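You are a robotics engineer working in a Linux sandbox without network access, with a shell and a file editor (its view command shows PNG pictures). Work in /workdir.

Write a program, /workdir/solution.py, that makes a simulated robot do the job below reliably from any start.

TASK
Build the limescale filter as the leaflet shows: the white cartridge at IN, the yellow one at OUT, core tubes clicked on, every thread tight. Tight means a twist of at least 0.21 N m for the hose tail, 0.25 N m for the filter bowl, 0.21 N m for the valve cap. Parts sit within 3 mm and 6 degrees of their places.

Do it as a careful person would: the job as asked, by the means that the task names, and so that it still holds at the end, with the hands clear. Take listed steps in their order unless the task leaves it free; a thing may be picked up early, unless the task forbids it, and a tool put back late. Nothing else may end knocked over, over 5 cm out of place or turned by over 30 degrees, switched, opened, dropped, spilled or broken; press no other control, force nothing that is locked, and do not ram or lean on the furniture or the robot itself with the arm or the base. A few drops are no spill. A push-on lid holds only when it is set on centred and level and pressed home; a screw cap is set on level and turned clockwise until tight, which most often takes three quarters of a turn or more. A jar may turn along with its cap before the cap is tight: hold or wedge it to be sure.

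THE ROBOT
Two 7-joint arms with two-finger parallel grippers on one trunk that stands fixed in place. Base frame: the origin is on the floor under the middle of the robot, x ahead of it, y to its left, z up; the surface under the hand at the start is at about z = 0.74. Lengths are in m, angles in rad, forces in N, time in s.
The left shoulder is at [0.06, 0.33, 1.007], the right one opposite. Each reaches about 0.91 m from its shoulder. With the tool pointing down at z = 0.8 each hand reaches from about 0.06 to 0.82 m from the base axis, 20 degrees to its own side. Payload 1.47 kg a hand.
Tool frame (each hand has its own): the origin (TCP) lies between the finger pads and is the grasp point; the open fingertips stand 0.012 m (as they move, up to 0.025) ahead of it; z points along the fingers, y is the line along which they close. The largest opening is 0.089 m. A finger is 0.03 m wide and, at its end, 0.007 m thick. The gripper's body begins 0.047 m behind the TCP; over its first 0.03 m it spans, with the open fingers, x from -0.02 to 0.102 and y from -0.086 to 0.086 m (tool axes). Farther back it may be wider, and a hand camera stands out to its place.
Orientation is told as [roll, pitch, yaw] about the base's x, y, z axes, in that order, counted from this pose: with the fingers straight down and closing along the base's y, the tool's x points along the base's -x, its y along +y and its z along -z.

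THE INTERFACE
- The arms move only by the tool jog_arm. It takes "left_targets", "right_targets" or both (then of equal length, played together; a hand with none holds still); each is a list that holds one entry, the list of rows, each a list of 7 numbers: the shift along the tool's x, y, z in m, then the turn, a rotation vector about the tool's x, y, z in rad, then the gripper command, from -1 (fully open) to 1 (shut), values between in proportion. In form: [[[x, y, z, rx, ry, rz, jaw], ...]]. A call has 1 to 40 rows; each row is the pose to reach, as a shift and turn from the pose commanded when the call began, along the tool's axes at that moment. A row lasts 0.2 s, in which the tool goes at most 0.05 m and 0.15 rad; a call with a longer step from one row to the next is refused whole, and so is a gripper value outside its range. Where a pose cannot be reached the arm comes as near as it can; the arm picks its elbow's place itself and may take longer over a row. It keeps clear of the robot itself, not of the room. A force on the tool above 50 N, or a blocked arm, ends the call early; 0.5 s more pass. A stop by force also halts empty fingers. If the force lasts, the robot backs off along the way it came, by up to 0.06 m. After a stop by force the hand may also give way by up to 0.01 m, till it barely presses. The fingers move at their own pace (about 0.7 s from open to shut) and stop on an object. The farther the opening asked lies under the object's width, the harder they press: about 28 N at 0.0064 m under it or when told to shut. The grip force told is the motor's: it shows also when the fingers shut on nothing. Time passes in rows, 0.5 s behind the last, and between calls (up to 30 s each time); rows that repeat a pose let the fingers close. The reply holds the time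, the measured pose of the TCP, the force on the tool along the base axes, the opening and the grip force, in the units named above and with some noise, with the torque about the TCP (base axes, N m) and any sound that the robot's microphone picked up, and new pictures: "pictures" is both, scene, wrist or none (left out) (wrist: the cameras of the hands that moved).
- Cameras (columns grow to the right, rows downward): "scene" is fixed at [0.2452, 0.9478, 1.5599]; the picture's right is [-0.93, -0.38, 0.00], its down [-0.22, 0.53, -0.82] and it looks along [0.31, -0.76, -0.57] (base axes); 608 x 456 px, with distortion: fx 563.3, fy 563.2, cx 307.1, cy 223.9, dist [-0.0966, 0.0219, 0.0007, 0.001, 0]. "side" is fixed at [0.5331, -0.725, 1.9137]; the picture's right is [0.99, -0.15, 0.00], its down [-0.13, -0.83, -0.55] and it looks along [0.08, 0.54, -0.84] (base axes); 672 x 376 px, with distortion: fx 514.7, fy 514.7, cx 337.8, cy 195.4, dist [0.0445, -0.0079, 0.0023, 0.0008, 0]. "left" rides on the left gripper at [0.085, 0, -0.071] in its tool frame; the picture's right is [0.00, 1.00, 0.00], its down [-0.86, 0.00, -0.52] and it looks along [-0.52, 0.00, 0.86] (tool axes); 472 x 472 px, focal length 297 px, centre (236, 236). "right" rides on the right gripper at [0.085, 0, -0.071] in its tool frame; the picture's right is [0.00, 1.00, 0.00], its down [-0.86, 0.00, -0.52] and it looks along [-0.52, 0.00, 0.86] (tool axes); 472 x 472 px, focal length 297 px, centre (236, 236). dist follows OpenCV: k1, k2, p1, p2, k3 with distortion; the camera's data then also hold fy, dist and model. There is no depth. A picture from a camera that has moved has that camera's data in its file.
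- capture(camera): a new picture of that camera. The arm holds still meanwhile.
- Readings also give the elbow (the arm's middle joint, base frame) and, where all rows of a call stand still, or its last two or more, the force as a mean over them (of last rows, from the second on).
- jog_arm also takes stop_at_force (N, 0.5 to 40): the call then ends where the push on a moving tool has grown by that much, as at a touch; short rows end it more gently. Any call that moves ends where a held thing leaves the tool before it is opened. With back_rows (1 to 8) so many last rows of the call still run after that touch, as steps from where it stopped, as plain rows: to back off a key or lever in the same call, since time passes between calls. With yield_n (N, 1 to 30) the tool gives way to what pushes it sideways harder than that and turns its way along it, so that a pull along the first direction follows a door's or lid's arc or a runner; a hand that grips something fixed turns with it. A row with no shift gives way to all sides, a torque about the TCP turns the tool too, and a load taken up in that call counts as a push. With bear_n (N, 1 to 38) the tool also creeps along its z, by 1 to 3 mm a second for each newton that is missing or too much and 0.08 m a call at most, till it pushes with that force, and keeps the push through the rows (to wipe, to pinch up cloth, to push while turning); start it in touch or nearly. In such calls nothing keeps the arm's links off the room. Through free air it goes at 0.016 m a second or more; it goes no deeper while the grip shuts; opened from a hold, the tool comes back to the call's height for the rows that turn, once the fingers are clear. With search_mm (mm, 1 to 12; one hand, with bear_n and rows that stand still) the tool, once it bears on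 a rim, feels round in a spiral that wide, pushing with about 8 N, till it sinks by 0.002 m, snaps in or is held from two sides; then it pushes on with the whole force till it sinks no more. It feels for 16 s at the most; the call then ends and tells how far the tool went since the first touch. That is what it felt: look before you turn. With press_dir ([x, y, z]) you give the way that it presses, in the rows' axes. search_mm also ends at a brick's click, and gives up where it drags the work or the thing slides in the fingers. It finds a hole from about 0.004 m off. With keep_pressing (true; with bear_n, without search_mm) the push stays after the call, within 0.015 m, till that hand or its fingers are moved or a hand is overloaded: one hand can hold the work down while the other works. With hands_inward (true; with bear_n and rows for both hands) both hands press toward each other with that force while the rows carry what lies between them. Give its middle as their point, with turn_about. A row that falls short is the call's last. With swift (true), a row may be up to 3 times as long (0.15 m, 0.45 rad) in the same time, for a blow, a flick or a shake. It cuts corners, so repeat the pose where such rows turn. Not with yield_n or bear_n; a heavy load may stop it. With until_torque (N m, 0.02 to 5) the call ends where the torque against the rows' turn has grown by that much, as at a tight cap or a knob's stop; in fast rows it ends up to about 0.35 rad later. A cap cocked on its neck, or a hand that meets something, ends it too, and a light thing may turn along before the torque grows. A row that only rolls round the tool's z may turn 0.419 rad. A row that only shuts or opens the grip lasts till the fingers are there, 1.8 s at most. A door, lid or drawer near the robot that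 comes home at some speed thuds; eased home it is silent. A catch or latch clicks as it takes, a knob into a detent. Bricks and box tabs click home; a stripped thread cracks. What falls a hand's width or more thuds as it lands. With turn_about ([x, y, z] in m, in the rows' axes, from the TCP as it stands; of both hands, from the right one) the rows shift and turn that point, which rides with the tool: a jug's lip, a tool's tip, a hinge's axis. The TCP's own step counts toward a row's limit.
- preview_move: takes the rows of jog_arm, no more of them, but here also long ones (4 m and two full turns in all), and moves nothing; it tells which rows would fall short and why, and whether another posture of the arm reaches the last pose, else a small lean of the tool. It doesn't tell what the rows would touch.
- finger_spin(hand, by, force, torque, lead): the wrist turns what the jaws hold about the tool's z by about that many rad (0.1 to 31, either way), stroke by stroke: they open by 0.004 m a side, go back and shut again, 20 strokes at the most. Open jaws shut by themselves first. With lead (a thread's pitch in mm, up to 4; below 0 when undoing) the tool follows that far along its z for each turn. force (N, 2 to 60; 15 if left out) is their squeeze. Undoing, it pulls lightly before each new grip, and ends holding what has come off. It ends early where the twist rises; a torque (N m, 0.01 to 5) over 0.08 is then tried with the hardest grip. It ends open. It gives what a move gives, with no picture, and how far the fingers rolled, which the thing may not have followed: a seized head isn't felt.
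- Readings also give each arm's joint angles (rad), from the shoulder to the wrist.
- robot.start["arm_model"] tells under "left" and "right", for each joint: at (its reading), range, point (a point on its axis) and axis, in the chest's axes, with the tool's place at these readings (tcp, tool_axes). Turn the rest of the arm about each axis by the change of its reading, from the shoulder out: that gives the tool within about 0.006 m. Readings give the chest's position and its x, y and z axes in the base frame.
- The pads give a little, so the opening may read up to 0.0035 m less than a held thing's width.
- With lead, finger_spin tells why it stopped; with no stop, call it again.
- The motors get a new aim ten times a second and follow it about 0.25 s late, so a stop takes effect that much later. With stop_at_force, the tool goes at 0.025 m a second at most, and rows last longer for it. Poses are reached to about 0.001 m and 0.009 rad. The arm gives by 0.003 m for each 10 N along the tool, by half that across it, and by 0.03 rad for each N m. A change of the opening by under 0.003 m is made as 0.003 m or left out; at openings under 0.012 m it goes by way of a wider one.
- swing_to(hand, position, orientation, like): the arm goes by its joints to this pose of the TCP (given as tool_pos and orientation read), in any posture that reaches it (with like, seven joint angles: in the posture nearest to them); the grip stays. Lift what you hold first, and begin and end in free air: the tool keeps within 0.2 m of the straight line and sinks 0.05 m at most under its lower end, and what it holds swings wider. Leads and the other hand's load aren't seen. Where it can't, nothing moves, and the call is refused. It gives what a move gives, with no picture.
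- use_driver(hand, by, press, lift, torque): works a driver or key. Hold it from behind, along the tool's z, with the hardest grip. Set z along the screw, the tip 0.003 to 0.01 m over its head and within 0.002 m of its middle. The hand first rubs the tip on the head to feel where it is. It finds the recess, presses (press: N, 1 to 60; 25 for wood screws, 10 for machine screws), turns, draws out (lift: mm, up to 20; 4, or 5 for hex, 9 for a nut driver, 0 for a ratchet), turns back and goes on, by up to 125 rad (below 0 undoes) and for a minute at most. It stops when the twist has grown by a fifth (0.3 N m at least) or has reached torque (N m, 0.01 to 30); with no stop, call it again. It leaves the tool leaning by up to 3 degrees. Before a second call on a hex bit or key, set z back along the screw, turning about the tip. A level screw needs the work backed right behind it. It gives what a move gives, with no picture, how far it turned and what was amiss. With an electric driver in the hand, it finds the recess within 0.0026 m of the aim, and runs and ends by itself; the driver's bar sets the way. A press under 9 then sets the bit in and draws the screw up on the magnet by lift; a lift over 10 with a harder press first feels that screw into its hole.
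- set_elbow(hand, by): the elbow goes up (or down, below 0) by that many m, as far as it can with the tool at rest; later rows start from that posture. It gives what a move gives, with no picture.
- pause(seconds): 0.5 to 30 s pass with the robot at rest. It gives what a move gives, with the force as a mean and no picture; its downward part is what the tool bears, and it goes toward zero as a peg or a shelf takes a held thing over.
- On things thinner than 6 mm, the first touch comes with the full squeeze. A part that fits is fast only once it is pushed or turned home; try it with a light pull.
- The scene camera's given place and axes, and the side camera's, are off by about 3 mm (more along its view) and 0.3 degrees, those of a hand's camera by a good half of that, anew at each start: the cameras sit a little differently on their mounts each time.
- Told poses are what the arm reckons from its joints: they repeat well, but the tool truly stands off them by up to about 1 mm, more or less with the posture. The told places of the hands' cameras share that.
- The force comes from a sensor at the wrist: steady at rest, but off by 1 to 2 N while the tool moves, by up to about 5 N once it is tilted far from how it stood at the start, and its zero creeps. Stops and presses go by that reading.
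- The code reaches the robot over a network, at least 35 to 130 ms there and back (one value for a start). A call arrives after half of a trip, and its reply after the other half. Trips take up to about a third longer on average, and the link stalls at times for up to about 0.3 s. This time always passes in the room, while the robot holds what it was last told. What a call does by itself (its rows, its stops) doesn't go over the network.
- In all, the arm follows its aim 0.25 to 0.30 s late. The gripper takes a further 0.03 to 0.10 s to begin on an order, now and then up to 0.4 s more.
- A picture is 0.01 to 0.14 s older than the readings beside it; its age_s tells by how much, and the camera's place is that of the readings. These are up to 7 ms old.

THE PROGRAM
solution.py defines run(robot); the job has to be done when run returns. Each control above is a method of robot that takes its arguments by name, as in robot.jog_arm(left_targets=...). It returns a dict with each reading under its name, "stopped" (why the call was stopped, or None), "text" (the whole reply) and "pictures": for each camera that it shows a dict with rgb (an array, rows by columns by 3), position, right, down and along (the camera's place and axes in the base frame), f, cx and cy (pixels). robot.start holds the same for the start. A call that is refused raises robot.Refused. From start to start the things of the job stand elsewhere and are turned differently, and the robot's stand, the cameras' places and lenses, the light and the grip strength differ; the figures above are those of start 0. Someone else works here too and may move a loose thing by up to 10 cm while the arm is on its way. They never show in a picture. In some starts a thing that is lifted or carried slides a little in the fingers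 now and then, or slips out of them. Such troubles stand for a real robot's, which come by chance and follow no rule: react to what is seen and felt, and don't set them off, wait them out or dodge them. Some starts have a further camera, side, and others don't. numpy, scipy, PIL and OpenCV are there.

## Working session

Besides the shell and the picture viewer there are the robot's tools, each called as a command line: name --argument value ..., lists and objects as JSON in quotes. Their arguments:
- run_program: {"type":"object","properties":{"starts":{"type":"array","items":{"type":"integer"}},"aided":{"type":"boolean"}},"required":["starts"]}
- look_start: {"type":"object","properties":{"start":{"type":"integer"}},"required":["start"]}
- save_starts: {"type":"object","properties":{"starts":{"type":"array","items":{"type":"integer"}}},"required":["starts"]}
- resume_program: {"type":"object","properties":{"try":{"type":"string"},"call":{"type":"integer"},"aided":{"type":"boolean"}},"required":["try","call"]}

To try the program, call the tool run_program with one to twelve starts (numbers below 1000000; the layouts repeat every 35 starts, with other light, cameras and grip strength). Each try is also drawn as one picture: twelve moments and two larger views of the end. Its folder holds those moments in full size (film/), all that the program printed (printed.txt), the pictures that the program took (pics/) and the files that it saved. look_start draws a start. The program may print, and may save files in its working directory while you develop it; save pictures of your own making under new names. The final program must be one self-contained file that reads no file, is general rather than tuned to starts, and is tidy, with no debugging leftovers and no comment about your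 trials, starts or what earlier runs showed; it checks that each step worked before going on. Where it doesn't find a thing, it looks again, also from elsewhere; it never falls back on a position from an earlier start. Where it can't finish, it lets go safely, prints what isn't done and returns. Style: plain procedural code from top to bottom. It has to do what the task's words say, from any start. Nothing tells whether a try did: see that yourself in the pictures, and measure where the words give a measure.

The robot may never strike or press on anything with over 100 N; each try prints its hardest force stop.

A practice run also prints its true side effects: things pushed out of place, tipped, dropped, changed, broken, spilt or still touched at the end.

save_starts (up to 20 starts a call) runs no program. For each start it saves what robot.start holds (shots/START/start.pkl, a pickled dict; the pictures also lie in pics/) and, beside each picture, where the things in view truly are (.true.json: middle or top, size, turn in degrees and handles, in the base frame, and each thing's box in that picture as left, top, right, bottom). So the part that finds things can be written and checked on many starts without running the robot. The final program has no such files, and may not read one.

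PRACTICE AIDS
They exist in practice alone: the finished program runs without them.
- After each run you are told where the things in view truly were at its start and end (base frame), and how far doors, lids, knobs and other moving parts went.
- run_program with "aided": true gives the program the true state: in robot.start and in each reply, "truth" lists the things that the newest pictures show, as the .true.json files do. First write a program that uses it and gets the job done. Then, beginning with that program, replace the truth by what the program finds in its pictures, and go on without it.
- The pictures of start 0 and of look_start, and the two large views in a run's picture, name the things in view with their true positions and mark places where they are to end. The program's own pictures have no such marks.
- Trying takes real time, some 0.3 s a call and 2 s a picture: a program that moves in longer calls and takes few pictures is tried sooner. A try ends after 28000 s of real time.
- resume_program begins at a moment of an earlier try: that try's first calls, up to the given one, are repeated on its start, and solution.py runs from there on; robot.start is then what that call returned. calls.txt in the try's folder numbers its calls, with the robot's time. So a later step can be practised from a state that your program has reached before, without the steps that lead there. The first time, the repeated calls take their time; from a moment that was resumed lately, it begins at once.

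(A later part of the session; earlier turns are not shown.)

```bash
cd /workdir; cat src/d_plan.py
```

```text
# ---------------------------------------------------------------- choosing grips and places


def grip_width(kind):
    return 0.0108 if kind == 'gasket' else 2 * FITTING[kind].grip[0]


def open_width(kind):
    return grip_width(kind) + (0.012 if kind == 'gasket' else 0.016)


def up_in_tool(slant):
    """A direction in the tool frame that slants from the fingers' line toward the camera."""
    return np.array([np.sin(slant), 0, -np.cos(slant)])


def ways_down(part):
    """How a part held like this (tool frame) can be set down, the best first.

    Each is a merit, the tool's slant, and how far the hand then stays above the part's lowest point.
    """
    slant = np.arctan2(part.axis[0], -part.axis[2])
    local, room = hand_points(round(open_width(part.kind), 3))
    options = [(3 - 4 * left, slant - np.sign(slant) * left)
               for left in np.arange(0, min(FITTING[part.kind].rights_itself, abs(slant)) + 1e-6, 0.07)]
    options.append((0, slant - np.copysign(np.pi / 2, slant)))
    return [(merit - 0.3 * abs(lean), lean,
             (local @ up_in_tool(lean) - room).min() - (rims(part) @ up_in_tool(lean)).min())
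            for merit, lean in options if -1.06 < -lean < 1.06]


def straight_hold(kind):
    """The part in the tool frame when it is held upright in the usual way; a gasket is held by its wall."""
    middle = tip_length(grip_width(kind)) + FITTING[kind].tips - LENGTH[kind] / 2
    return new_part(kind, [0, 0.0226 * (kind == 'gasket'), middle], -UP)


@cache
def holds(kind, straight):
    """Ways to hold a part, by its slant in the fingers: its axis, its middles (tool frame) and their merits."""
    tip, usual = tip_length(grip_width(kind)), straight_hold(kind).middle
    if kind == 'gasket':
        return [(-UP, np.array([usual, usual * [1, -1, 1]]), np.full(2, 3.0))]
    if straight:
        return [(-UP, usual[None], np.array([3.0]))]
    _, low, high = FITTING[kind].grip
    middles, found = box(np.arange(-0.04, 0.0401, 0.0015), [0], np.arange(-0.05, 0.04, 0.0015) + tip), []
    for slant in np.radians(np.arange(-172.5, 180.1, 7.5)):
        axis = up_in_tool(slant)
        spine = middles[:, None] + (np.linspace(low, high, 31)[:, None] - LENGTH[kind] / 2) * axis
        on_pad = (np.abs(spine[..., 0]) < 0.0135) & (spine[..., 2] < tip - 0.001) & (spine[..., 2] > tip - 0.033)
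        contact = on_pad.mean(axis=1) * (high - low)
        centred = new_part(kind, [0, 0, 0], axis)
        merits = np.full(len(middles), -np.inf)
        for merit, lean, room in ways_down(centred):
            merits = np.maximum(merits, np.where(room - middles @ up_in_tool(lean) > 0.0005, merit, -np.inf))
        depth = np.minimum(tip - spine[..., 2], 0.0145 - np.abs(spine[..., 0])).max(axis=1)
        merits += 1.5 * ramp(contact / min(high - low, 0.022), 0, 0.8) + ramp(depth, 0, 0.007)
        merits -= 8 * np.linalg.norm(middles - [0, 0, tip - 0.012], axis=1)
        good = (contact > min(0.3 * (high - low), 0.007)) & (middles[:, 2] + rims(centred)[..., 2].min() > -0.03)
        good &= np.isfinite(merits)
        if good.any():
            order = np.flatnonzero(good)[np.argsort(-merits[good])]
            found.append((axis, middles[order], merits[order]))
    return found


def ease_of(hand, points, axes, gap, maps, rise):
    """How well the hand does at these points for room, reach and its wrist: 0 at best, minus infinity if not at all."""
    clear = clearance(maps, hand, points, axes, gap) > 0
    reach = np.minimum(spare_reach(hand, points, axes), spare_reach(hand, points + rise * UP, axes))
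    amount = np.abs(winding(hand, points, yaw_and_lean(axes)[0]) - np.pi)
    possible, crowding = clear[0] & (reach > 0.001) & (amount < 2.55), (~clear).sum(axis=0)
    return np.where(possible, -0.4 * crowding - ramp(reach, 0.03, 0) - 0.6 * ramp(amount, 2.0, 2.6)
                    - ramp(reach, 0.3, 0.45) - 2 * ramp(wrist_bend(hand, points, axes), 0.6, 0.1), -np.inf)


def clearance_maps(but=None):
    """Height maps widened by the least margin, and by more comfortable ones."""
    heights = height_map(but)
    return np.array([cv2.dilate(heights, disc(margin)) for margin in (0.002, 0.006, 0.012, 0.02)])


def approach(part, axes):
    """The offset from a grip to where the fingers are clear above the part, square to their closing line."""
    heading = unit(UP - axes[2, 1] * axes[:, 1])
    return heading * (np.ptp(rims(part) @ heading) * 0.65 + 0.025)


def grips(part, hands, straight):
    """Ways for these hands to take the part, the best first: merit, hand, pose, and the part in the tool frame."""
    maps, gap, found = clearance_maps(part) - 0.001 * (part.kind == 'gasket'), open_width(part.kind), []
    tips = hand_points(round(gap, 3))[0][:16]
    closings = spokes(32) @ across(part.axis)
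    for (axis, middles, merits), closing in product(holds(part.kind, straight), closings[np.abs(closings[:, 2]) < 0.6]):
        axes = (np.column_stack([part.axis, closing, np.cross(part.axis, closing)])
                @ np.array([axis, [0, 1, 0], np.cross(axis, [0, 1, 0])]))
        lean = tilt_of(-axes[:, 2])
        if lean > 1.06:
            continue
        points = part.middle - middles @ axes.T
        ends = points[:, None] + tips @ axes.T
        free = np.flatnonzero((ends[..., 2] - maps[0][cells_of(ends)]).min(axis=1) > 0.0012)
        chosen = free[np.unique(np.geomspace(1, len(free), 10).astype(int)) - 1] if len(free) else free
        for hand in hands if len(chosen) else ():
            back = approach(part, axes)
            merit = merits[chosen] + ease_of(hand, points[chosen], axes, gap, maps, back[2] + 0.025)
            for share in 0.3, 0.6, 1:
                merit[clearance(maps[0], hand, points[chosen] + share * back, axes, gap) < 0] = -np.inf
            best = merit.argmax()
            sight = np.linspace(part.middle, points[chosen[best]] + back + axes @ CAMERA, 16)[2:]
            hidden = (sight[:, 2] < maps[0][cells_of(sight)]).any()
            drawback = 0.5 * lean + 2 * abs(closing[2]) + 1.5 * hidden
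            drawback += 2 * closing[0] ** 2 * (part.kind == 'gasket')  # along its sticks, the fingers rest on both
            if np.isfinite(merit[best]):
                found.append((merit[best] - drawback, hand, (points[chosen[best]], axes),
                              new_part(part.kind, middles[chosen[best]], axis)))
    return sorted(found, key=lambda grip: -grip[0])


def hands_for(kind, socket, head):
    """The hands that reach the socket with this part from straight above."""
    return [hand for hand in SIDE if reach_to(hand, kind, socket, head) > 0.001]


def reach_to(hand, kind, socket, head):
    fitting = FITTING[kind]
    return spare_reach(hand, spot_of(socket, head) + (max(fitting.gates[0], 0.82) + fitting.tips + 0.044) * UP)


def places(hand, users):
    """Where and how the held part can be set down on the bare table for one of the users, the best first."""
    held, maps = now.held[hand], clearance_maps()
    _, lean, _ = max(ways_down(held), key=lambda option: option[0] + 1000 * min(option[2], 0))
    up = up_in_tool(lean)
    standing = up @ held.axis > 0.7
    room = ndimage.distance_transform_edt((now.bare > 0) & (maps[0] < TABLE + 0.001)) * CELL
    room = room[::8, ::8] - (RADIUS[held.kind] if standing else np.hypot(RADIUS[held.kind], LENGTH[held.kind] / 2))
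    spots = CORNER + 8 * CELL * np.argwhere(room > 0.012)
    spots = np.column_stack([spots, np.full(len(spots), TABLE + held.middle @ up - (rims(held) @ up).min())])
    above = spots + 0.12 * UP
    merits = (2 * ramp(room[room > 0.012], 0.01, 0.055) - 2 * ramp(spots[:, 0], 0.40, 0.32)
              + ramp(now.inland[cells_of(spots)], 0.04, 0.14)
              + 0.5 * (np.minimum(*[spare_reach(user, above) for user in SIDE]) > 0.02)
              + 5 * (np.max([spare_reach(user, above) for user in users], axis=0) > 0.02)
              - np.linalg.norm(spots - pose(hand)[0], axis=1))
    found = []
    for yaw in np.arange(16) * np.pi / 8:
        axes = tool_axes(yaw) @ turn([0, lean, 0])
        points = spots - axes @ held.middle
        merit = merits + ease_of(hand, points + 0.003 * UP, axes, open_width(held.kind), maps, 0.06)
        if not standing:  # across the arm's line it is easiest to take up again
            merit -= 1.5 * np.abs(unit(spots - shoulder(hand)) @ axes @ held.axis)
        found += [(merit[best], (points[best], axes)) for best in np.argsort(-merit)[:2] if np.isfinite(merit[best])]
    return [goal for _, goal in sorted(found, key=lambda place: -place[0])]


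def descent(held, socket, axes):
    """The poses by which a hand, turned like this, brings the part that it holds down on the socket.

    A gasket's free side is dipped behind the neck first and drawn against it; then the held side swings down.
    """
    _, _, radius, _, rim = SOCKET[socket]
    if held.kind != 'gasket':
        point, fitting = seated(held.kind, socket).middle - axes @ held.middle, FITTING[held.kind]
        return [(point + (fitting.gates[0] + 0.012 - fitting.seat) * UP, axes), (point, axes)]
    level = turn(np.cross(axes @ held.axis, UP)) @ axes
    free = unit(level @ (held.middle * [1, 1, 0]) * [1, 1, 0])
    edge, poses = foot_of(held) + BORES['gasket'][0] * free @ level, []
    for tilt, out, depth in (0.22, 0.007, -0.008), (0.22, 0.007, 0.004), (0.22, -0.0025, 0.004), (0.11, -0.0025, 0.004):
        axes = turn(tilt * np.cross(UP, free)) @ level
        poses.append((spot_of(socket, now.head) + (radius + out) * free + (rim - depth) * UP - axes @ edge, axes))
    return poses


def hover(hand, held, socket):
    """Takes the hand over the socket, turned so that it can go down there; returns how it is turned."""
    maps, gap, found = clearance_maps(), grip_width(held.kind) + 0.01, []
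    for yaw in np.arange(32) * np.pi / 16:
        first, *_, last = descent(held, socket, tool_axes(yaw))
        merit = min(ease_of(hand, first[0], first[1], gap, maps, 0.007),
                    ease_of(hand, last[0] + (0.006 if held.kind == 'gasket' else 0.001) * UP, last[1], gap, maps, 0))
        roll = abs(winding(hand, first[0], yaw) - np.pi - reading(hand, 'joint angles')[6])
        found += [(merit - 0.05 * roll, yaw)] * bool(np.isfinite(merit))
    for _, yaw in sorted(found, reverse=True)[:8]:
        poses = descent(held, socket, tool_axes(yaw))
        if reachable(hand, poses):
            travel(hand, poses[0])
            return tool_axes(yaw)
    raise Trouble(f'the {hand} hand has no way to the {socket}')
```

```bash
cd /workdir; cat src/e_look.py; sed -n 1,240p src/f_job.py
```

```text
# ---------------------------------------------------------------- knowing where things are


def sweep(amount):
    """Pictures of the whole table by both hands at once, wound by about that much; no sweep is quite like the last."""
    views, offset = [], 0.03 * (now.sweeps % 3)
    now.sweeps += 1
    for x, y in (0.45, 0.125), (0.45, 0.365), (0.68, 0.365), (0.66, 0.125):
        for hand in SIDE:
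            limber_up(hand)
        goals = {hand: wound(hand, [x - offset, 0.05 + SIDE[hand] * y, 1.0], amount + 12 * offset) for hand in SIDE}
        follow({hand: way(hand, pose(hand), goals[hand]) for hand in SIDE})
        views += [look(hand) for hand in SIDE]
    return views


def views_around(hand, place, height):
    """Pictures of the place from three sides."""
    offset = place[:2] - shoulder(hand)[:2]
    spot = np.append(shoulder(hand)[:2] + offset * min(1, 0.675 / np.linalg.norm(offset)), height)
    views = []
    for amount in (0.4, 1.9, 3.4)[::1 if reading(hand, 'joint angles')[6] < -1 else -1]:
        if reachable(hand, [wound(hand, spot, amount)]):
            travel(hand, wound(hand, spot, amount))
            views.append(look(hand))
    return views


def nearest_hand(place):
    return min(SIDE, key=lambda hand: np.linalg.norm(place[:2] - shoulder(hand)[:2]))


def find_head():
    """Finds the head and fits each hand's camera on it; returns the pictures taken."""
    now.opening = dict.fromkeys(SIDE, WIDEST)
    views = sweep(LOOKING_OUT)
    head = search_head(views)
    if head is None:
        raise Trouble('the head is not in view')
    for hand in SIDE:
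        views += views_around(hand, head, 0.93 if not now.fitted else 0.96)
        hide(views, solids_of(seated(*step, head) for step in now.fitted if step[0] != 'gasket'))
        head, share = fit_mount(head, [view for view in views if view.hand == hand])
        log('mount', hand, head.round(4), round(share, 2), (now.mount_error[hand] * 1000).round(1), 'sag', mm(now.sag))  #D
        if share < 0.4:
            raise Trouble('the head is not where it seemed to be')
    now.head, now.head_known = head, True
    return views


def missing_kinds():
    """The parts that are neither fitted, nor held, nor known to stand anywhere."""
    kinds = [kind for kind, socket in STEPS if (kind, socket) not in now.fitted]
    for part in now.loose + [held for held in now.held.values() if held]:
        kinds.remove(part.kind)
    return kinds


def confirm(part, fallen):
    """Corrects the part's pose from close pictures; tells whether they show it."""
    views = views_around(nearest_hand(part.middle), part.middle, 0.95)
    hide(views, surroundings(part))
    guesses = [resting_pose(part.kind, part.middle, views, 16)]
    if fallen:
        hide(views, look_alikes(part.kind) + surroundings(part)[len(head_solids(now.head)):])
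        guesses.append(fallen_pose(part.kind, part.middle, views))
    seen, merit = max(((seen, merit - doubt(seen)) for seen, merit in guesses), key=lambda guess: guess[1])
    log('   confirm', describe(part), '->', describe(seen), round(merit, 2), len(views))  #D
    if merit > 0.7:
        part.middle, part.axis = seen.middle, seen.axis
    return merit > 0.7


def add_parts(views, least, fallen):
    """Adds the missing parts that the pictures show; a doubtful one is first looked at from close by."""
    refuted = []
    for _ in range(4):
        known = now.loose + now.phantoms + refuted + [seated(*step) for step in now.fitted]
        found = search_parts(missing_kinds(), views, known, least, fallen)
        now.loose += found
        log('found', ' '.join(describe(part) for part in found), 'missing', missing_kinds())  #D
        doubted = [part for part in found if not part.sure and not confirm(part, fallen)]
        now.loose = [part for part in now.loose if not any(part is other for other in doubted)]
        refuted += doubted
        if not doubted:
            return


def drop_moved(views):
    """Forgets the parts that the pictures no longer show in their places."""
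    for part in now.loose:
        hide(views, look_alikes(part.kind) + surroundings(part)[len(head_solids(now.head)):])
        near = views_of(part, views, 3)
        seen, merit = sharpen(part, near)
        if len(near) > 1 and (merit < 0.6 or np.linalg.norm(seen.middle - part.middle) > 0.004):
            log('   moved', describe(part), describe(seen), round(merit, 2), len(near))  #D
            now.loose = [other for other in now.loose if other is not part]


def survey():
    """Finds the head, the parts and the free table."""
    now.loose, now.first_views = [], []
    views = find_head()
    map_ground(views[:8], [])
    add_parts(views, least=0.55, fallen=False)
    map_ground(views[:8], surroundings())
    hide(views, surroundings())
    now.first_views = [] if missing_kinds() else views


def find_missing():
    """Looks for lost parts: around the place where one was last seen, then all over the table."""
    views, place, now.lost_at = [], now.lost_at, None
    if missing_kinds() and place is not None:
        views = views_around(nearest_hand(place), place, 0.97)
        drop_moved(views)
        add_parts(views, least=0.75, fallen=True)
    for amount, least in (LOOKING_OUT, 0.75), (LOOKING_BACK, 0.55):
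        if missing_kinds():
            views += sweep(amount)
            drop_moved(views)
            add_parts(views, least, fallen=True)
    if missing_kinds():
        now.first_views = []


def lose(part):
    """Marks the part as one that has to be looked for."""
    now.loose = [other for other in now.loose if other is not part]
    now.lost_at = part.middle


def forget(part, why):
    lose(part)
    raise Trouble(f'the {part.kind} {why}')


def check_neighbours(view, place, but=None):
    """Makes sure that the parts near the place still are where they were."""
    for part in now.loose:
        if part is not but and np.linalg.norm((part.middle - place)[:2]) < 0.13:
            hide([view], surroundings(part))
            value, share = likeness(scan([part], [view], 6)[0], [view])
            log('   near', part.kind, round(value, 2), round(share, 2)) if value < 0.35 and share > 0.5 else None  #D
            if share > 0.7 and value < 0.12:
                forget(part, 'has been moved')
    hide([view], [])


def see_again(part, view):
    """Corrects the part's pose from a close picture; tells whether it has hardly changed."""
    distance = np.linalg.norm(part.middle - view.eye)
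    others = surroundings(part)[2:]
    hide([view], [solid for solid in others if np.linalg.norm(solid.mean(axis=0) - view.eye) < distance])
    if likeness(part, [view])[1] < 0.2:
        log('   hidden', describe(part))  #D
        return True
    starts = [new_part(part.kind, part.middle + [x, y, 0], part.axis) for x, y in 0.004 * spokes(6)]
    seen, merit = max((sharpen(start, [view]) for start in [part, scan([part], [view], 10)[0], *starts]),
                      key=lambda guess: guess[1])
    log('   again', describe(part), '->', describe(seen), round(merit, 2)); overlay(view, [part, seen])  #D
    if merit < 0.45:
        forget(part, 'is not where it was')
    same = np.linalg.norm(seen.middle - part.middle) < 0.005 and seen.axis @ part.axis > 0.985
    part.middle, part.axis = seen.middle, seen.axis
    return same


def see_head(view, socket):
    """Corrects the head's place from a close picture, most exactly at this socket."""
    parts = now.loose + [seated(*step) for step in now.fitted if step[0] != 'gasket']
    hide([view], solids_of(parts) + (solids_of([held_part(view.hand)]) if now.held[view.hand] else []))
    head, share = fit_head(now.head, [view], 0.002, (5, 4, 3, 2, 1.5))
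    if share < 0.55:
        moved, moved_share = fit_head(now.head, [view], 0.006, (16, 12, 8, 6, 4, 3, 2, 1.5))
        if moved_share > share + 0.1:
            head, share = moved, moved_share
    before = now.head  #D
    if share < 0.25:
        now.head_known = False
        log('   head share', share); overlay(view, [], head)  #D
        raise Trouble('the head is not where it was')
    now.head = fit_head(head, [view], 0.001, (2, 1.5), socket)[0]
    log('   head', round(share, 2), mm(spot_of(socket, head) - spot_of(socket, before)), mm(spot_of(socket, now.head) - spot_of(socket, head)), 'yaw %.4f' % now.head[2])  #D
    overlay(view, [held_part(view.hand)] if now.held[view.hand] else [], now.head)  #D


def held_part(hand):
    """The part in the hand, in the base frame."""
    (point, axes), held = pose(hand), now.held[hand]
    return new_part(held.kind, point + axes @ held.middle, axes @ held.axis)


def hold_as(hand, part):
    point, axes = pose(hand)
    now.held[hand] = new_part(part.kind, (part.middle - point) @ axes, part.axis @ axes)


def see_gasket(view):
    """Corrects the held gasket's pose: the grip may shift it, and tilt it about the wall by which it is held."""
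    view.free[:-22] = 1
    part, axes = held_part(view.hand), pose(view.hand)[1]
    lever = axes[:, 1] * now.held[view.hand].middle[1]
    starts = [new_part('gasket', part.middle + tilt @ lever - lever, tilt @ part.axis)
              for tilt in map(turn, np.linspace(-0.15, 0.15, 7)[:, None] * axes[:, 0])]
    seen, share = max((fit_part(start, [view], [0.0015, 0.001, 0.0007], [0.03, 0.02, 0.002], frame=axes)
                       for start in starts), key=lambda guess: guess[1] + likeness(guess[0], [view])[0])
    if share > 0.4:
        hold_as(view.hand, seen)
    log('   held', mm(now.held[view.hand].middle), mm((seen.middle - part.middle) @ axes), now.held[view.hand].axis.round(3), round(share, 2)); overlay(view, [seen])  #D


def see_slide(view):
    """Follows the held part if it has slid or turned in the fingers."""
    view.free[:-22] = 1
    part, axes = held_part(view.hand), pose(view.hand)[1]
    guesses = [fit_part(new_part(part.kind, part.middle - slide * UP, part.axis), [view], [0.0002, 0.0005, 0.002],
                        [0.003, 0.03, 0.003], frame=axes) for slide in np.arange(0, 0.013, 0.003)]
    merits = [share + likeness(seen, [view])[0] - 0.1 * (index > 0) for index, (seen, share) in enumerate(guesses)]
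    seen = guesses[int(np.argmax(merits))][0]
    log('   slide', mm((seen.middle - part.middle) @ axes), (seen.axis @ axes).round(3), np.round(merits, 2))  #D
    if np.linalg.norm(seen.middle - part.middle) > 0.002 or seen.axis @ part.axis < np.cos(0.05):
        hold_as(view.hand, seen)


def shows_seated(view, kind, socket):
    """Whether the picture shows the part in its seat."""
    hide([view], head_solids(now.head)[2:] if kind == 'gasket' else [])
    part = seated(kind, socket)
    seen, share = fit_part(part, [view], [0.0005, 0.0005, 0.002], [0.005] * 3)
    log('   seated', kind, mm(seen.middle - part.middle), round(share, 2), np.round(likeness(seen, [view]), 2)); overlay(view, [seen])  #D
    return share + likeness(seen, [view])[0] > (1.27 if kind == 'gasket' else 0.7)


# ---------------------------------------------------------------- taking and putting down


def upright(part):
    return tilt_of(part.axis) < 0.06


def best_grip(part, hands, straight):
    """The best grip that the arm can reach, or None."""
    options = grips(part, hands, straight)
    if part.kind in EITHER_WAY_UP and tilt_of(part.axis) > 0.7:
        part.axis = -part.axis
        options = sorted(options + grips(part, hands, straight), key=lambda grip: -grip[0])
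    for _, hand, (point, axes), held in options[:8]:
        if reachable(hand, [(point + approach(part, axes), axes), (point, axes)]):
            part.axis = axes @ held.axis
            log('grip', describe(part), hand, 'merit %.2f' % _, mm(point), np.round(np.hstack(yaw_and_lean(axes)), 2), mm(held.middle), held.axis.round(2))  #D
            return hand, (point, axes), held
    return None


def feel_floor(hand, part):
    """Brings the fingertips down on what a flat part lies on, which also tells its exact height."""
    before = pose(hand)[0]  #D
    tips = tip_length(now.opening[hand])
    if feel(hand, (foot_of(part)[2] - 0.002 + tips - pose(hand)[0][2]) * UP, 4):
        log('   floor', mm(pose(hand)[0] - before), mm(pose(hand)[0][2] - tips - foot_of(part)[2]), reading(hand, 'contact_force'))  #D
        part.middle[2] = pose(hand)[0][2] - tips + LENGTH[part.kind] / 2
    else:
        log('   no floor', mm(pose(hand)[0][2] - tips - foot_of(part)[2]), reading(hand, 'contact_force'))  #D
        shift(hand, (foot_of(part)[2] + tips - pose(hand)[0][2]) * UP)


def take(part, hands, straight):
    """Takes the part with one of these hands; returns that hand, or None if none has a way."""
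    for _ in range(3):
        grip = best_grip(part, hands, straight)
        if grip is None:
            return None
        hand, (point, axes), held = grip
        now.opening[hand] = open_width(part.kind)
        travel(hand, (point + approach(part, axes), axes))
        view = look(hand)
        check_neighbours(view, part.middle, part)
        if see_again(part, view):
            break
    else:
        forget(part, 'does not keep its place')
    change = np.cross(axes @ held.axis, part.axis)
    axes = axes if straight else turn(change * (1 if abs(part.axis[2]) > 0.7 else UP)) @ axes
    point, back = part.middle - axes @ held.middle, approach(part, axes)
    follow({hand: between(pose(hand), (point + back, axes))})
    if feel(hand, point - pose(hand)[0], 5) and np.linalg.norm(point - pose(hand)[0]) > 0.002:
        shift(hand, back)
        forget(part, 'was met too early')
    nudge(hand, lambda: point - pose(hand)[0], 0.0007)
    if part.kind == 'gasket' and upright(part):
        feel_floor(hand, part)
    gap = set_opening(hand, 0)
    log('   closed', gap, mm((pose(hand)[0] - point) @ axes))  #D
    if abs(gap + 0.001 - grip_width(part.kind)) > 0.004:
        set_opening(hand, open_width(part.kind))
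        shift(hand, back)
        now.phantoms += [part] * (gap < 0.003)
        forget(part, 'was not between the fingers')
    now.loose = [other for other in now.loose if other is not part]
    hold_as(hand, part)
    now.held[hand].middle[1] = held.middle[1]
    if part.kind == 'gasket':
        see_gasket(look(hand))
    shift(hand, back)
    return hand


def ease_off(hand):
    """Takes the push off after pressing."""
    stay(hand, 7, bear_n=1)


def release(hand, opening):
    now.held[hand] = None
    set_opening(hand, opening)


def put_down(hand, users):
    """Sets the held part on the bare table, upright if it can, in reach of one of the users."""
    goal = next(((point, axes) for point, axes in places(hand, users)[:8]
                 if reachable(hand, [(point + 0.02 * UP, axes), (point, axes)])), None)
    if goal is None:
        raise Trouble(f'there is no room for the {now.held[hand].kind}')
    log('put', mm(goal[0]), np.round(np.hstack(yaw_and_lean(goal[1])), 2))  #D
    travel(hand, (goal[0] + 0.02 * UP, goal[1]))
    feel(hand, -0.035 * UP, 3)
    part, as_planned = held_part(hand), abs(pose(hand)[0][2] - goal[0][2]) < 0.007
    log('   touched', bool(now.reply['stopped']), mm(pose(hand)[0] - goal[0]))  #D
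    release(hand, open_width(part.kind))
    part = resting(part.kind, foot_of(part), UP) if part.axis[2] > 0.7 else part
    now.loose.append(part)
    shift(hand, approach(part, goal[1]))
    if not as_planned:
        forget(part, 'was not held as it seemed')
    see_again(part, look(hand))


def move_to_table(part, users):
    """Stands the part up on the bare table; a neighbour that is in the way goes there first."""
    neighbours = sorted(now.loose, key=lambda other: np.linalg.norm(other.middle - part.middle))
    for candidate in neighbours[:4]:
        hand = upright(candidate) and take(candidate, list(SIDE), True) or take(candidate, list(SIDE), False)
        if hand:
            return put_down(hand, users if candidate is part else list(SIDE))
    forget(part, 'cannot be reached')


def fetch(kind, socket):
    """Gets a part of this kind straight into a hand that reaches the socket; returns that hand."""
    users = hands_for(kind, socket, now.head)
    if not users:
        raise Trouble(f'the {socket} is out of reach')
    side = np.sign(spot_of(socket, now.head)[1] - now.head[1])
    for _ in range(6):
        parts = [part for part in now.loose if part.kind == kind]
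        if not parts:
            raise Trouble(f'no {kind} was found')
        part = max(parts, key=lambda part: side * part.middle[1])
        hand = upright(part) and take(part, users, True)
        if hand:
            return hand
        move_to_table(part, users)
    raise Trouble(f'the {kind} could not be stood up')


# ---------------------------------------------------------------- getting ready


def stand_bowls_up():
    """A lying bowl rolls at the least touch of the mat; the one nearest to the table's edge comes first."""
    for _ in range(6):
        lying = [part for part in now.loose if part.kind == 'bowl' and not upright(part)]
        if not lying:
            return
        move_to_table(min(lying, key=lambda part: now.inland[cells_of(part.middle)]), list(SIDE))


def least_reach(head):
    return min(max(reach_to(hand, kind, socket, head) for hand in SIDE)
               for kind, socket in STEPS if (kind, socket) not in now.done)


def in_the_way(offset):
    """The parts that the head would meet if it were shifted by this offset."""
    swept = np.zeros(GRID, np.uint8)
    fill_grid(swept, np.vstack([head_solids(now.head)[0], head_solids(now.head + offset)[0]]), 1)
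    swept = cv2.dilate(swept, disc(0.006))
    return [part for part in now.loose if swept[cells_of(rims(part))].any()]


def head_grips():
    """Ways to take the head by a socket, the best first; the one in the middle pulls it straightest."""
    maps, found = clearance_maps(), []
    taken = [socket for kind, socket in now.fitted if kind not in ('valve', 'strainer')]
    bare = [socket for socket in SOCKET if socket not in taken]
    for hand, socket, amount, lean in product(SIDE, bare, np.arange(1, 12) * np.pi / 6, (0, 0.08, 0.16, 0.24)):
        spot = spot_of(socket, now.head) + (BLOCK + 0.003 + 0.0145 * lean) * UP
        axes = wound(hand, spot, amount)[1]
        axes = axes @ turn([0, lean * np.sign(axes[:, 0] @ (spot - shoulder(hand))), 0])
        point = spot - axes[:, 2] * tip_length(2 * SOCKET[socket][2])
        merit = ease_of(hand, point, axes, 2 * SOCKET[socket][2] + 0.014, maps, 0.05)
        if np.isfinite(merit):
            found.append((merit - 3 * lean - 50 * abs(SOCKET[socket][0]), hand, socket, (point, axes)))
    return [grip[1:] for grip in sorted(found, key=lambda grip: -grip[0])]


def pull_head(offset):
    """Slides the head over the mat by one of its sockets."""
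    grip = next(((hand, socket, (point, axes)) for hand, socket, (point, axes) in head_grips()[:12]
                 if reachable(hand, [(point + 0.04 * UP, axes), (point, axes)])), None)
    if grip is None:
        raise Trouble('the head is out of reach')
    hand, socket, (point, axes) = grip
    width, point = 2 * SOCKET[socket][2], point - spot_of(socket, now.head)
    now.opening[hand] = width + 0.014
    travel(hand, (spot_of(socket, now.head) + point + 0.04 * UP, axes))
    view = look(hand)
    check_neighbours(view, now.head)
    see_head(view, socket)
    shift(hand, spot_of(socket, now.head) + point + 0.025 * UP - pose(hand)[0])
    if not feel(hand, -0.025 * UP, 5) and abs(set_opening(hand, 0) + 0.001 - width) < 0.004:
        start = pose(hand)[0]
        feel(hand, offset, 12)
        log('pulled', hand, socket, np.round(np.hstack(yaw_and_lean(axes)), 2), mm(offset), mm(pose(hand)[0] - start), now.reply['stopped'], reading(hand, 'contact_force'))  #D
        now.head = now.head + (pose(hand)[0] - start) * [1, 1, 0]
    set_opening(hand, width + 0.014)
    shift(hand, 0.05 * UP)
    see_head(look(hand), socket)


def bring_head_near():
    """Pulls the head a few centimetres nearer if a socket is beyond the straight reach of both hands."""
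    origin = now.head * [1, 1, 0] - now.pulled
    for _ in range(5):
        log('   reach', mm(least_reach(now.head)), mm(now.pulled)) if least_reach(now.head) < 0.01 else None  #D
        if least_reach(now.head) > (0.001 if now.pulled.any() or now.fitted else 0.007):
            return
        goals = [origin + offset for offset in box(np.arange(-0.045, 0, 0.003), np.arange(-0.03, 0.031, 0.003), [0])
                 if np.linalg.norm(offset) < 0.046]
        offsets = sorted((goal - now.head * [1, 1, 0] for goal in goals),
                         key=lambda offset: 0.05 * np.linalg.norm(offset) - min(least_reach(now.head + offset), 0.011))
        offset = min(offsets[:12], key=lambda offset: len(in_the_way(offset)))
        if in_the_way(offset):
            move_to_table(in_the_way(offset)[0], list(SIDE))
        else:
            pull_head(offset)
            now.pulled = now.head * [1, 1, 0] - origin


# ---------------------------------------------------------------- fitting a part


def foot_height(hand):
    return foot_of(held_part(hand))[2]


def off_by(hand, socket, height):
    """From the held part's foot to this height over the socket."""
    return spot_of(socket, now.head) + height * UP - foot_of(held_part(hand))


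def is_in(hand, gate, stop):
    """Whether the held part is nearer to its stop than to the rim before it."""
    return foot_height(hand) < stop + min(0.55 * (gate - stop), 0.003)


def enter(hand, socket, gate, stop):
    """Gets the held part past a rim: by sight, then by a steady push, then by feeling round."""
    for attempt in range(3):
        if attempt:
            shift(hand, (gate + 0.006 - foot_height(hand)) * UP)
            see_head(look(hand), socket)
        nudge(hand, lambda: off_by(hand, socket, gate + 0.0035), 0.0003)
```

```bash
cd /workdir; sed -n 240,520p src/f_job.py
```

```text
        nudge(hand, lambda: off_by(hand, socket, gate + 0.0035), 0.0003)
        before = off_by(hand, socket, gate)  #D
        feel(hand, off_by(hand, socket, stop - 0.003), 4)
        log('   lower', 'gate', gate, mm(before), mm(off_by(hand, socket, stop)), bool(now.reply['stopped']), reading(hand, 'contact_force'), reading(hand, 'torque'))  #D
        if is_in(hand, gate, stop):
            return
        stay(hand, 6, bear_n=8)
        log('   pushed', extra(now.reply)[:70], mm(off_by(hand, socket, stop)), reading(hand, 'contact_force'))  #D
        if not is_in(hand, gate, stop):
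            stay(hand, 2, bear_n=8, search_mm=3)
            log('   search', extra(now.reply)[:70], mm(off_by(hand, socket, stop)), reading(hand, 'contact_force'))  #D
        ease_off(hand)
        feel(hand, min(stop - 0.003 - foot_height(hand), -0.001) * UP, 4)
        if is_in(hand, gate, stop):
            now.head = now.head - off_by(hand, socket, stop) * [0.7, 0.7, 0]  # the search drags the head along
            return
    raise Trouble(f'the {now.held[hand].kind} does not go on at the {socket}')


def hook_on(hand, poses):
    """Hangs the held gasket round its neck."""
    follow({hand: between(pose(hand), poses[0])})
    nudge(hand, lambda: poses[0][0] - pose(hand)[0], 0.001)
    follow({hand: [step for start, goal in zip(poses, poses[1:]) for step in between(start, goal, 0.003, 0.04)]})
    log('   hooked', mm((poses[-1][0] - pose(hand)[0]) @ pose(hand)[1]), (reading(hand, 'contact_force') @ pose(hand)[1]).round(1))  #D


def set_on(hand, kind, socket):
    """Carries the held part over the socket, lowers it until it rests there and lets go."""
    fitting, axes = FITTING[kind], hover(hand, now.held[hand], socket)
    view, now.clicked = look(hand), False
    if kind == 'gasket':
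        see_gasket(view)
    else:
        see_slide(view)
    if tilt_of(-now.held[hand].axis) > (0.06 if kind != 'gasket' else 0.3):
        raise Trouble(f'the {kind} has turned in the fingers')
    see_head(view, socket)
    if kind == 'gasket':
        hook_on(hand, descent(now.held[hand], socket, axes))
    else:
        for gate, stop in zip(fitting.gates, [gate + 0.0065 for gate in fitting.gates[1:]] + [fitting.stop]):
            if gate != fitting.gates[0]:
                see_head(look(hand), socket)
            enter(hand, socket, gate, stop)
        if kind == 'tube':
            click_on(hand, socket)
    release(hand, grip_width(kind) + 0.01)
    now.fitted.append((kind, socket))


def click_on(hand, socket):
    """Presses the tube onto its pin until it clicks; between tries the fingers let it right itself."""
    for force in 20, 26, 30:
        stay(hand, 8, bear_n=force)
        log('   press', force, extra(now.reply), mm(foot_height(hand) - BLOCK))  #D
        ease_off(hand)
        log('   eased', reading(hand, 'contact_force'))  #D
        if now.clicked:
            return
        release(hand, open_width('tube'))
        see_head(look(hand), socket)
        centre_on(hand, 'tube', socket, FITTING['tube'].stop)
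        set_opening(hand, 0)
        now.held[hand] = straight_hold('tube')
    if not feel(hand, 0.008 * UP, 4):
        raise Trouble('the tube does not click on')


def settle_gasket(hand, socket):
    """Makes sure that the gasket lies flat round its neck.

    If it does not, it is pressed with a finger on either side, and rubbed about if it lies on the rim.
    """
    opening = 2 * SOCKET[socket][2] + 0.0034
    tips, low = tip_length(opening), 0
    yaw, _ = yaw_and_lean(pose(hand)[1])
    for roll in np.array([0, 0, 1.4, 0.7]) * -SIDE[hand] * np.sign(reading(hand, 'joint angles')[6]):
        shift(hand, (0.822 + tips - pose(hand)[0][2]) * UP)
        now.opening[hand] = opening
        follow({hand: between(pose(hand), (spot_of(socket, now.head) + (0.818 + tips) * UP, tool_axes(yaw + roll)))})
        view = look(hand)
        see_head(view, socket)
        if low == 3 or shows_seated(view, 'gasket', socket):
            return
        nudge(hand, lambda: spot_of(socket, now.head) + (0.818 + tips) * UP - pose(hand)[0], 0.0006)
        feel(hand, -0.037 * UP, 4)
        log('   gasket tips', mm(pose(hand)[0][2] - tips), reading(hand, 'finger_gap'), now.reply['stopped'] is not None)  #D
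        low += pose(hand)[0][2] - tips < BLOCK + LENGTH['gasket'] + 0.0012
        if pose(hand)[0][2] - tips > BLOCK + 0.012:
            stay(hand, 2, bear_n=4, search_mm=3)
            log('   rubbed', mm(pose(hand)[0] - tips * UP - spot_of(socket, now.head)), reading(hand, 'contact_force'), extra(now.reply))  #D
    raise Trouble(f'the gasket does not go down the {socket}')


def idle_twist(hand):
    """What the torque about the upright reads with nothing to turn."""
    command('pause', seconds=1)
    return reading(hand, 'torque')[2]


def centre_on(hand, kind, socket, foot, roll=0):
    """Puts the open hand, rolled by that much, upright around a screwed part whose foot is at this height."""
    point = spot_of(socket, now.head) + (foot + FITTING[kind].tips + tip_length(grip_width(kind))) * UP
    yaw = yaw_and_lean(pose(hand)[1])[0]
    follow({hand: between(pose(hand), (point, tool_axes(yaw + roll)), 0.01)})
    nudge(hand, lambda: point - pose(hand)[0], 0.0005)


def tighten(hand, kind):
    """Turns on in small steps, pressing so that the head stays put; tells whether the thread is tight.

    The fingers may slip round the corners of a nut, so that the twist comes and goes.
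    """
    zero, felt, most = idle_twist(hand), 0.0, 0.0
    set_opening(hand, 0)
    stay(hand, 4, bear_n=10)
    trace = []  #D
    for _ in range(30):
        jog({hand: [[0, 0, 0, 0, 0, 0.04, 1]]})
        before, felt = felt, reading(hand, 'torque')[2] - zero
        most = max(most, (before + felt) / 2)
        trace.append('%.2f' % felt)  #D
        if most > 1.4 * THREAD[kind][1]:
            break
    log('   tighten', 'zero %.3f' % zero, *trace, reading(hand, 'contact_force'), 'z', mm(pose(hand)[0][2]))  #D
    ease_off(hand)
    log('   eased', reading(hand, 'contact_force'))  #D
    set_opening(hand, grip_width(kind) + 0.01)
    return most > 1.2 * THREAD[kind][1]


def spin(hand, kind, way):
    """Spins the part down its thread (way 1) or up it (-1) until that ends; returns how far the fingers rolled."""
    rolled = 0.0
    while rolled < 28:
        answer = command('finger_spin', hand=hand, by=way * (30 - rolled), force=15 if way > 0 else 30,
                         torque=0.12 if way > 0 else 0.6, lead=way * THREAD[kind][0])
        log('   spin', extra(answer), 'z', mm(pose(hand)[0][2]), reading(hand, 'finger_gap'), reading(hand, 'joint angles')[6])  #D
        rolled += max(abs(answer['fingers rolled']), 0 if answer['stopped'] else 2)
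        if answer['stopped']:
            break
    now.opening[hand] = grip_width(kind) + 0.01
    return rolled


def screw_on(hand, kind, socket):
    """Runs the thread down and tightens it; a part that jams early or never grips is taken off again."""
    fitting, rolled = FITTING[kind], 0.0
    centre_on(hand, kind, socket, fitting.stop)
    for _ in range(2):
        rolled += spin(hand, kind, 1)
        if not 12 < rolled < 28:
            break
        room = np.pi + SIDE[hand] * reading(hand, 'joint angles')[6]
        centre_on(hand, kind, socket, fitting.seat, max(1.8 - room, 0))
        if tighten(hand, kind):
            return
    centre_on(hand, kind, socket, fitting.stop)
    spin(hand, kind, -1)
    set_opening(hand, 0)
    if feel(hand, 0.012 * UP, 5):
        release(hand, grip_width(kind) + 0.01)
    else:
        now.held[hand] = straight_hold(kind)
        now.fitted.remove((kind, socket))
    raise Trouble(f'the {kind} at the {socket} does not come tight')


def fit(kind, socket):
    """One step of the leaflet, or what is left of it."""
    bring_head_near()
    if (kind, socket) in now.fitted:
        hand = max(SIDE, key=lambda hand: reach_to(hand, kind, socket, now.head))
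        now.opening[hand] = open_width(kind)
        hover(hand, straight_hold(kind), socket)
        see_head(look(hand), socket)
    else:
        hand = fetch(kind, socket)
        set_on(hand, kind, socket)
    if kind == 'gasket':
        return settle_gasket(hand, socket)
    if kind in THREAD:
        screw_on(hand, kind, socket)
    top = max(FITTING[kind].seat + LENGTH[kind], SOCKET[socket][4])
    shift(hand, (top + 0.04 - pose(hand)[0][2]) * UP)
    view = look(hand)
    see_head(view, socket)
    if kind in THREAD or shows_seated(view, kind, socket):
        return
    if not any(shows_seated(view, kind, socket) for view in views_around(hand, spot_of(socket, now.head), 0.97)):
        now.fitted.remove((kind, socket))
        forget(seated(kind, socket), f'is not to be seen at the {socket}')


# ---------------------------------------------------------------- the job


def clear_hands(thorough):
    """Lifts both hands clear, and sets down what one of them still holds."""
    for hand in SIDE:
        if now.held[hand] and abs(reading(hand, 'finger_gap') - grip_width(now.held[hand].kind)) > 0.005:
            now.lost_at, now.held[hand] = pose(hand)[0], None
        lift(hand, min(0.9, pose(hand)[0][2] + 0.08))
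    for hand in SIDE:
        if thorough:
            straighten(hand)
    for hand in SIDE:
        if now.held[hand]:
            put_down(hand, list(SIDE))
            lose(now.loose[-1])


def persist(action, *arguments):
    """Does the action; after a trouble it clears up, looks again and starts the action anew."""
    for attempt in range(8):
        try:
            if attempt:
                clear_hands(thorough=attempt > 1)
            if attempt and action is not survey:
                if not now.head_known:
                    survey()
                find_missing()
            log('=====', action.__name__, *arguments); dump()  #D
            return action(*arguments)
        except Trouble as trouble:
            print(f'Trouble: {trouble}.')
            log('TROUBLE', trouble); count_trouble()  #D
    raise Trouble('the same step went wrong again and again')


def set_down_anywhere(hand):
    """Lowers the held part just as it is held, in the middle of the widest bare stretch of the table."""
    room = ndimage.distance_transform_edt((now.bare > 0) & (height_map() < TABLE + 0.001))
    spot = CORNER + CELL * np.array(np.unravel_index(room.argmax(), GRID))
    lift(hand, 0.97)
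    shift(hand, np.append(spot - pose(hand)[0][:2], 0))
    if feel(hand, (TABLE - pose(hand)[0][2]) * UP, 3):
        release(hand, open_width(now.held[hand].kind))


def let_go():
    """Leaves both hands empty and at their sides."""
    for attempt in range(4):
        try:
            for hand in SIDE:
                if attempt > 1 and now.held[hand]:
                    set_down_anywhere(hand)
            clear_hands(thorough=attempt > 0)
            for hand in SIDE:
                park(hand)
            return
        except Trouble as trouble:
            print(f'Trouble: {trouble}.')


def run(robot):
    vars(now).update(
        robot=robot, reply=robot.start, opening=dict.fromkeys(SIDE, WIDEST), held=dict.fromkeys(SIDE),
        mount_error={hand: np.zeros(6) for hand in SIDE}, balance={hand: np.ones(3, np.float32) for hand in SIDE},
        floor=np.full(GRID, TABLE), clutter=np.full(GRID, 0.14), head=np.zeros(3), head_known=False,
        pulled=np.zeros(3), loose=[], fitted=[], done=[], phantoms=[], first_views=[], lost_at=None, sweeps=0,
        clicked=False)
    begin_dev()  #D
    try:
        persist(survey)
        if missing_kinds():
            persist(find_missing)
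        persist(stand_bowls_up)
        for step in STEPS:
            if step in now.done: continue  #D
            persist(fit, *step)
            now.done.append(step)
    except Trouble as trouble:
        print(f'Stopped: {trouble}.')
    let_go()
    undone = [f'{kind} at the {socket}' for kind, socket in STEPS if (kind, socket) not in now.done]
    print(f'Not done: {", ".join(undone)}.' if undone else 'The filter is built.')
```

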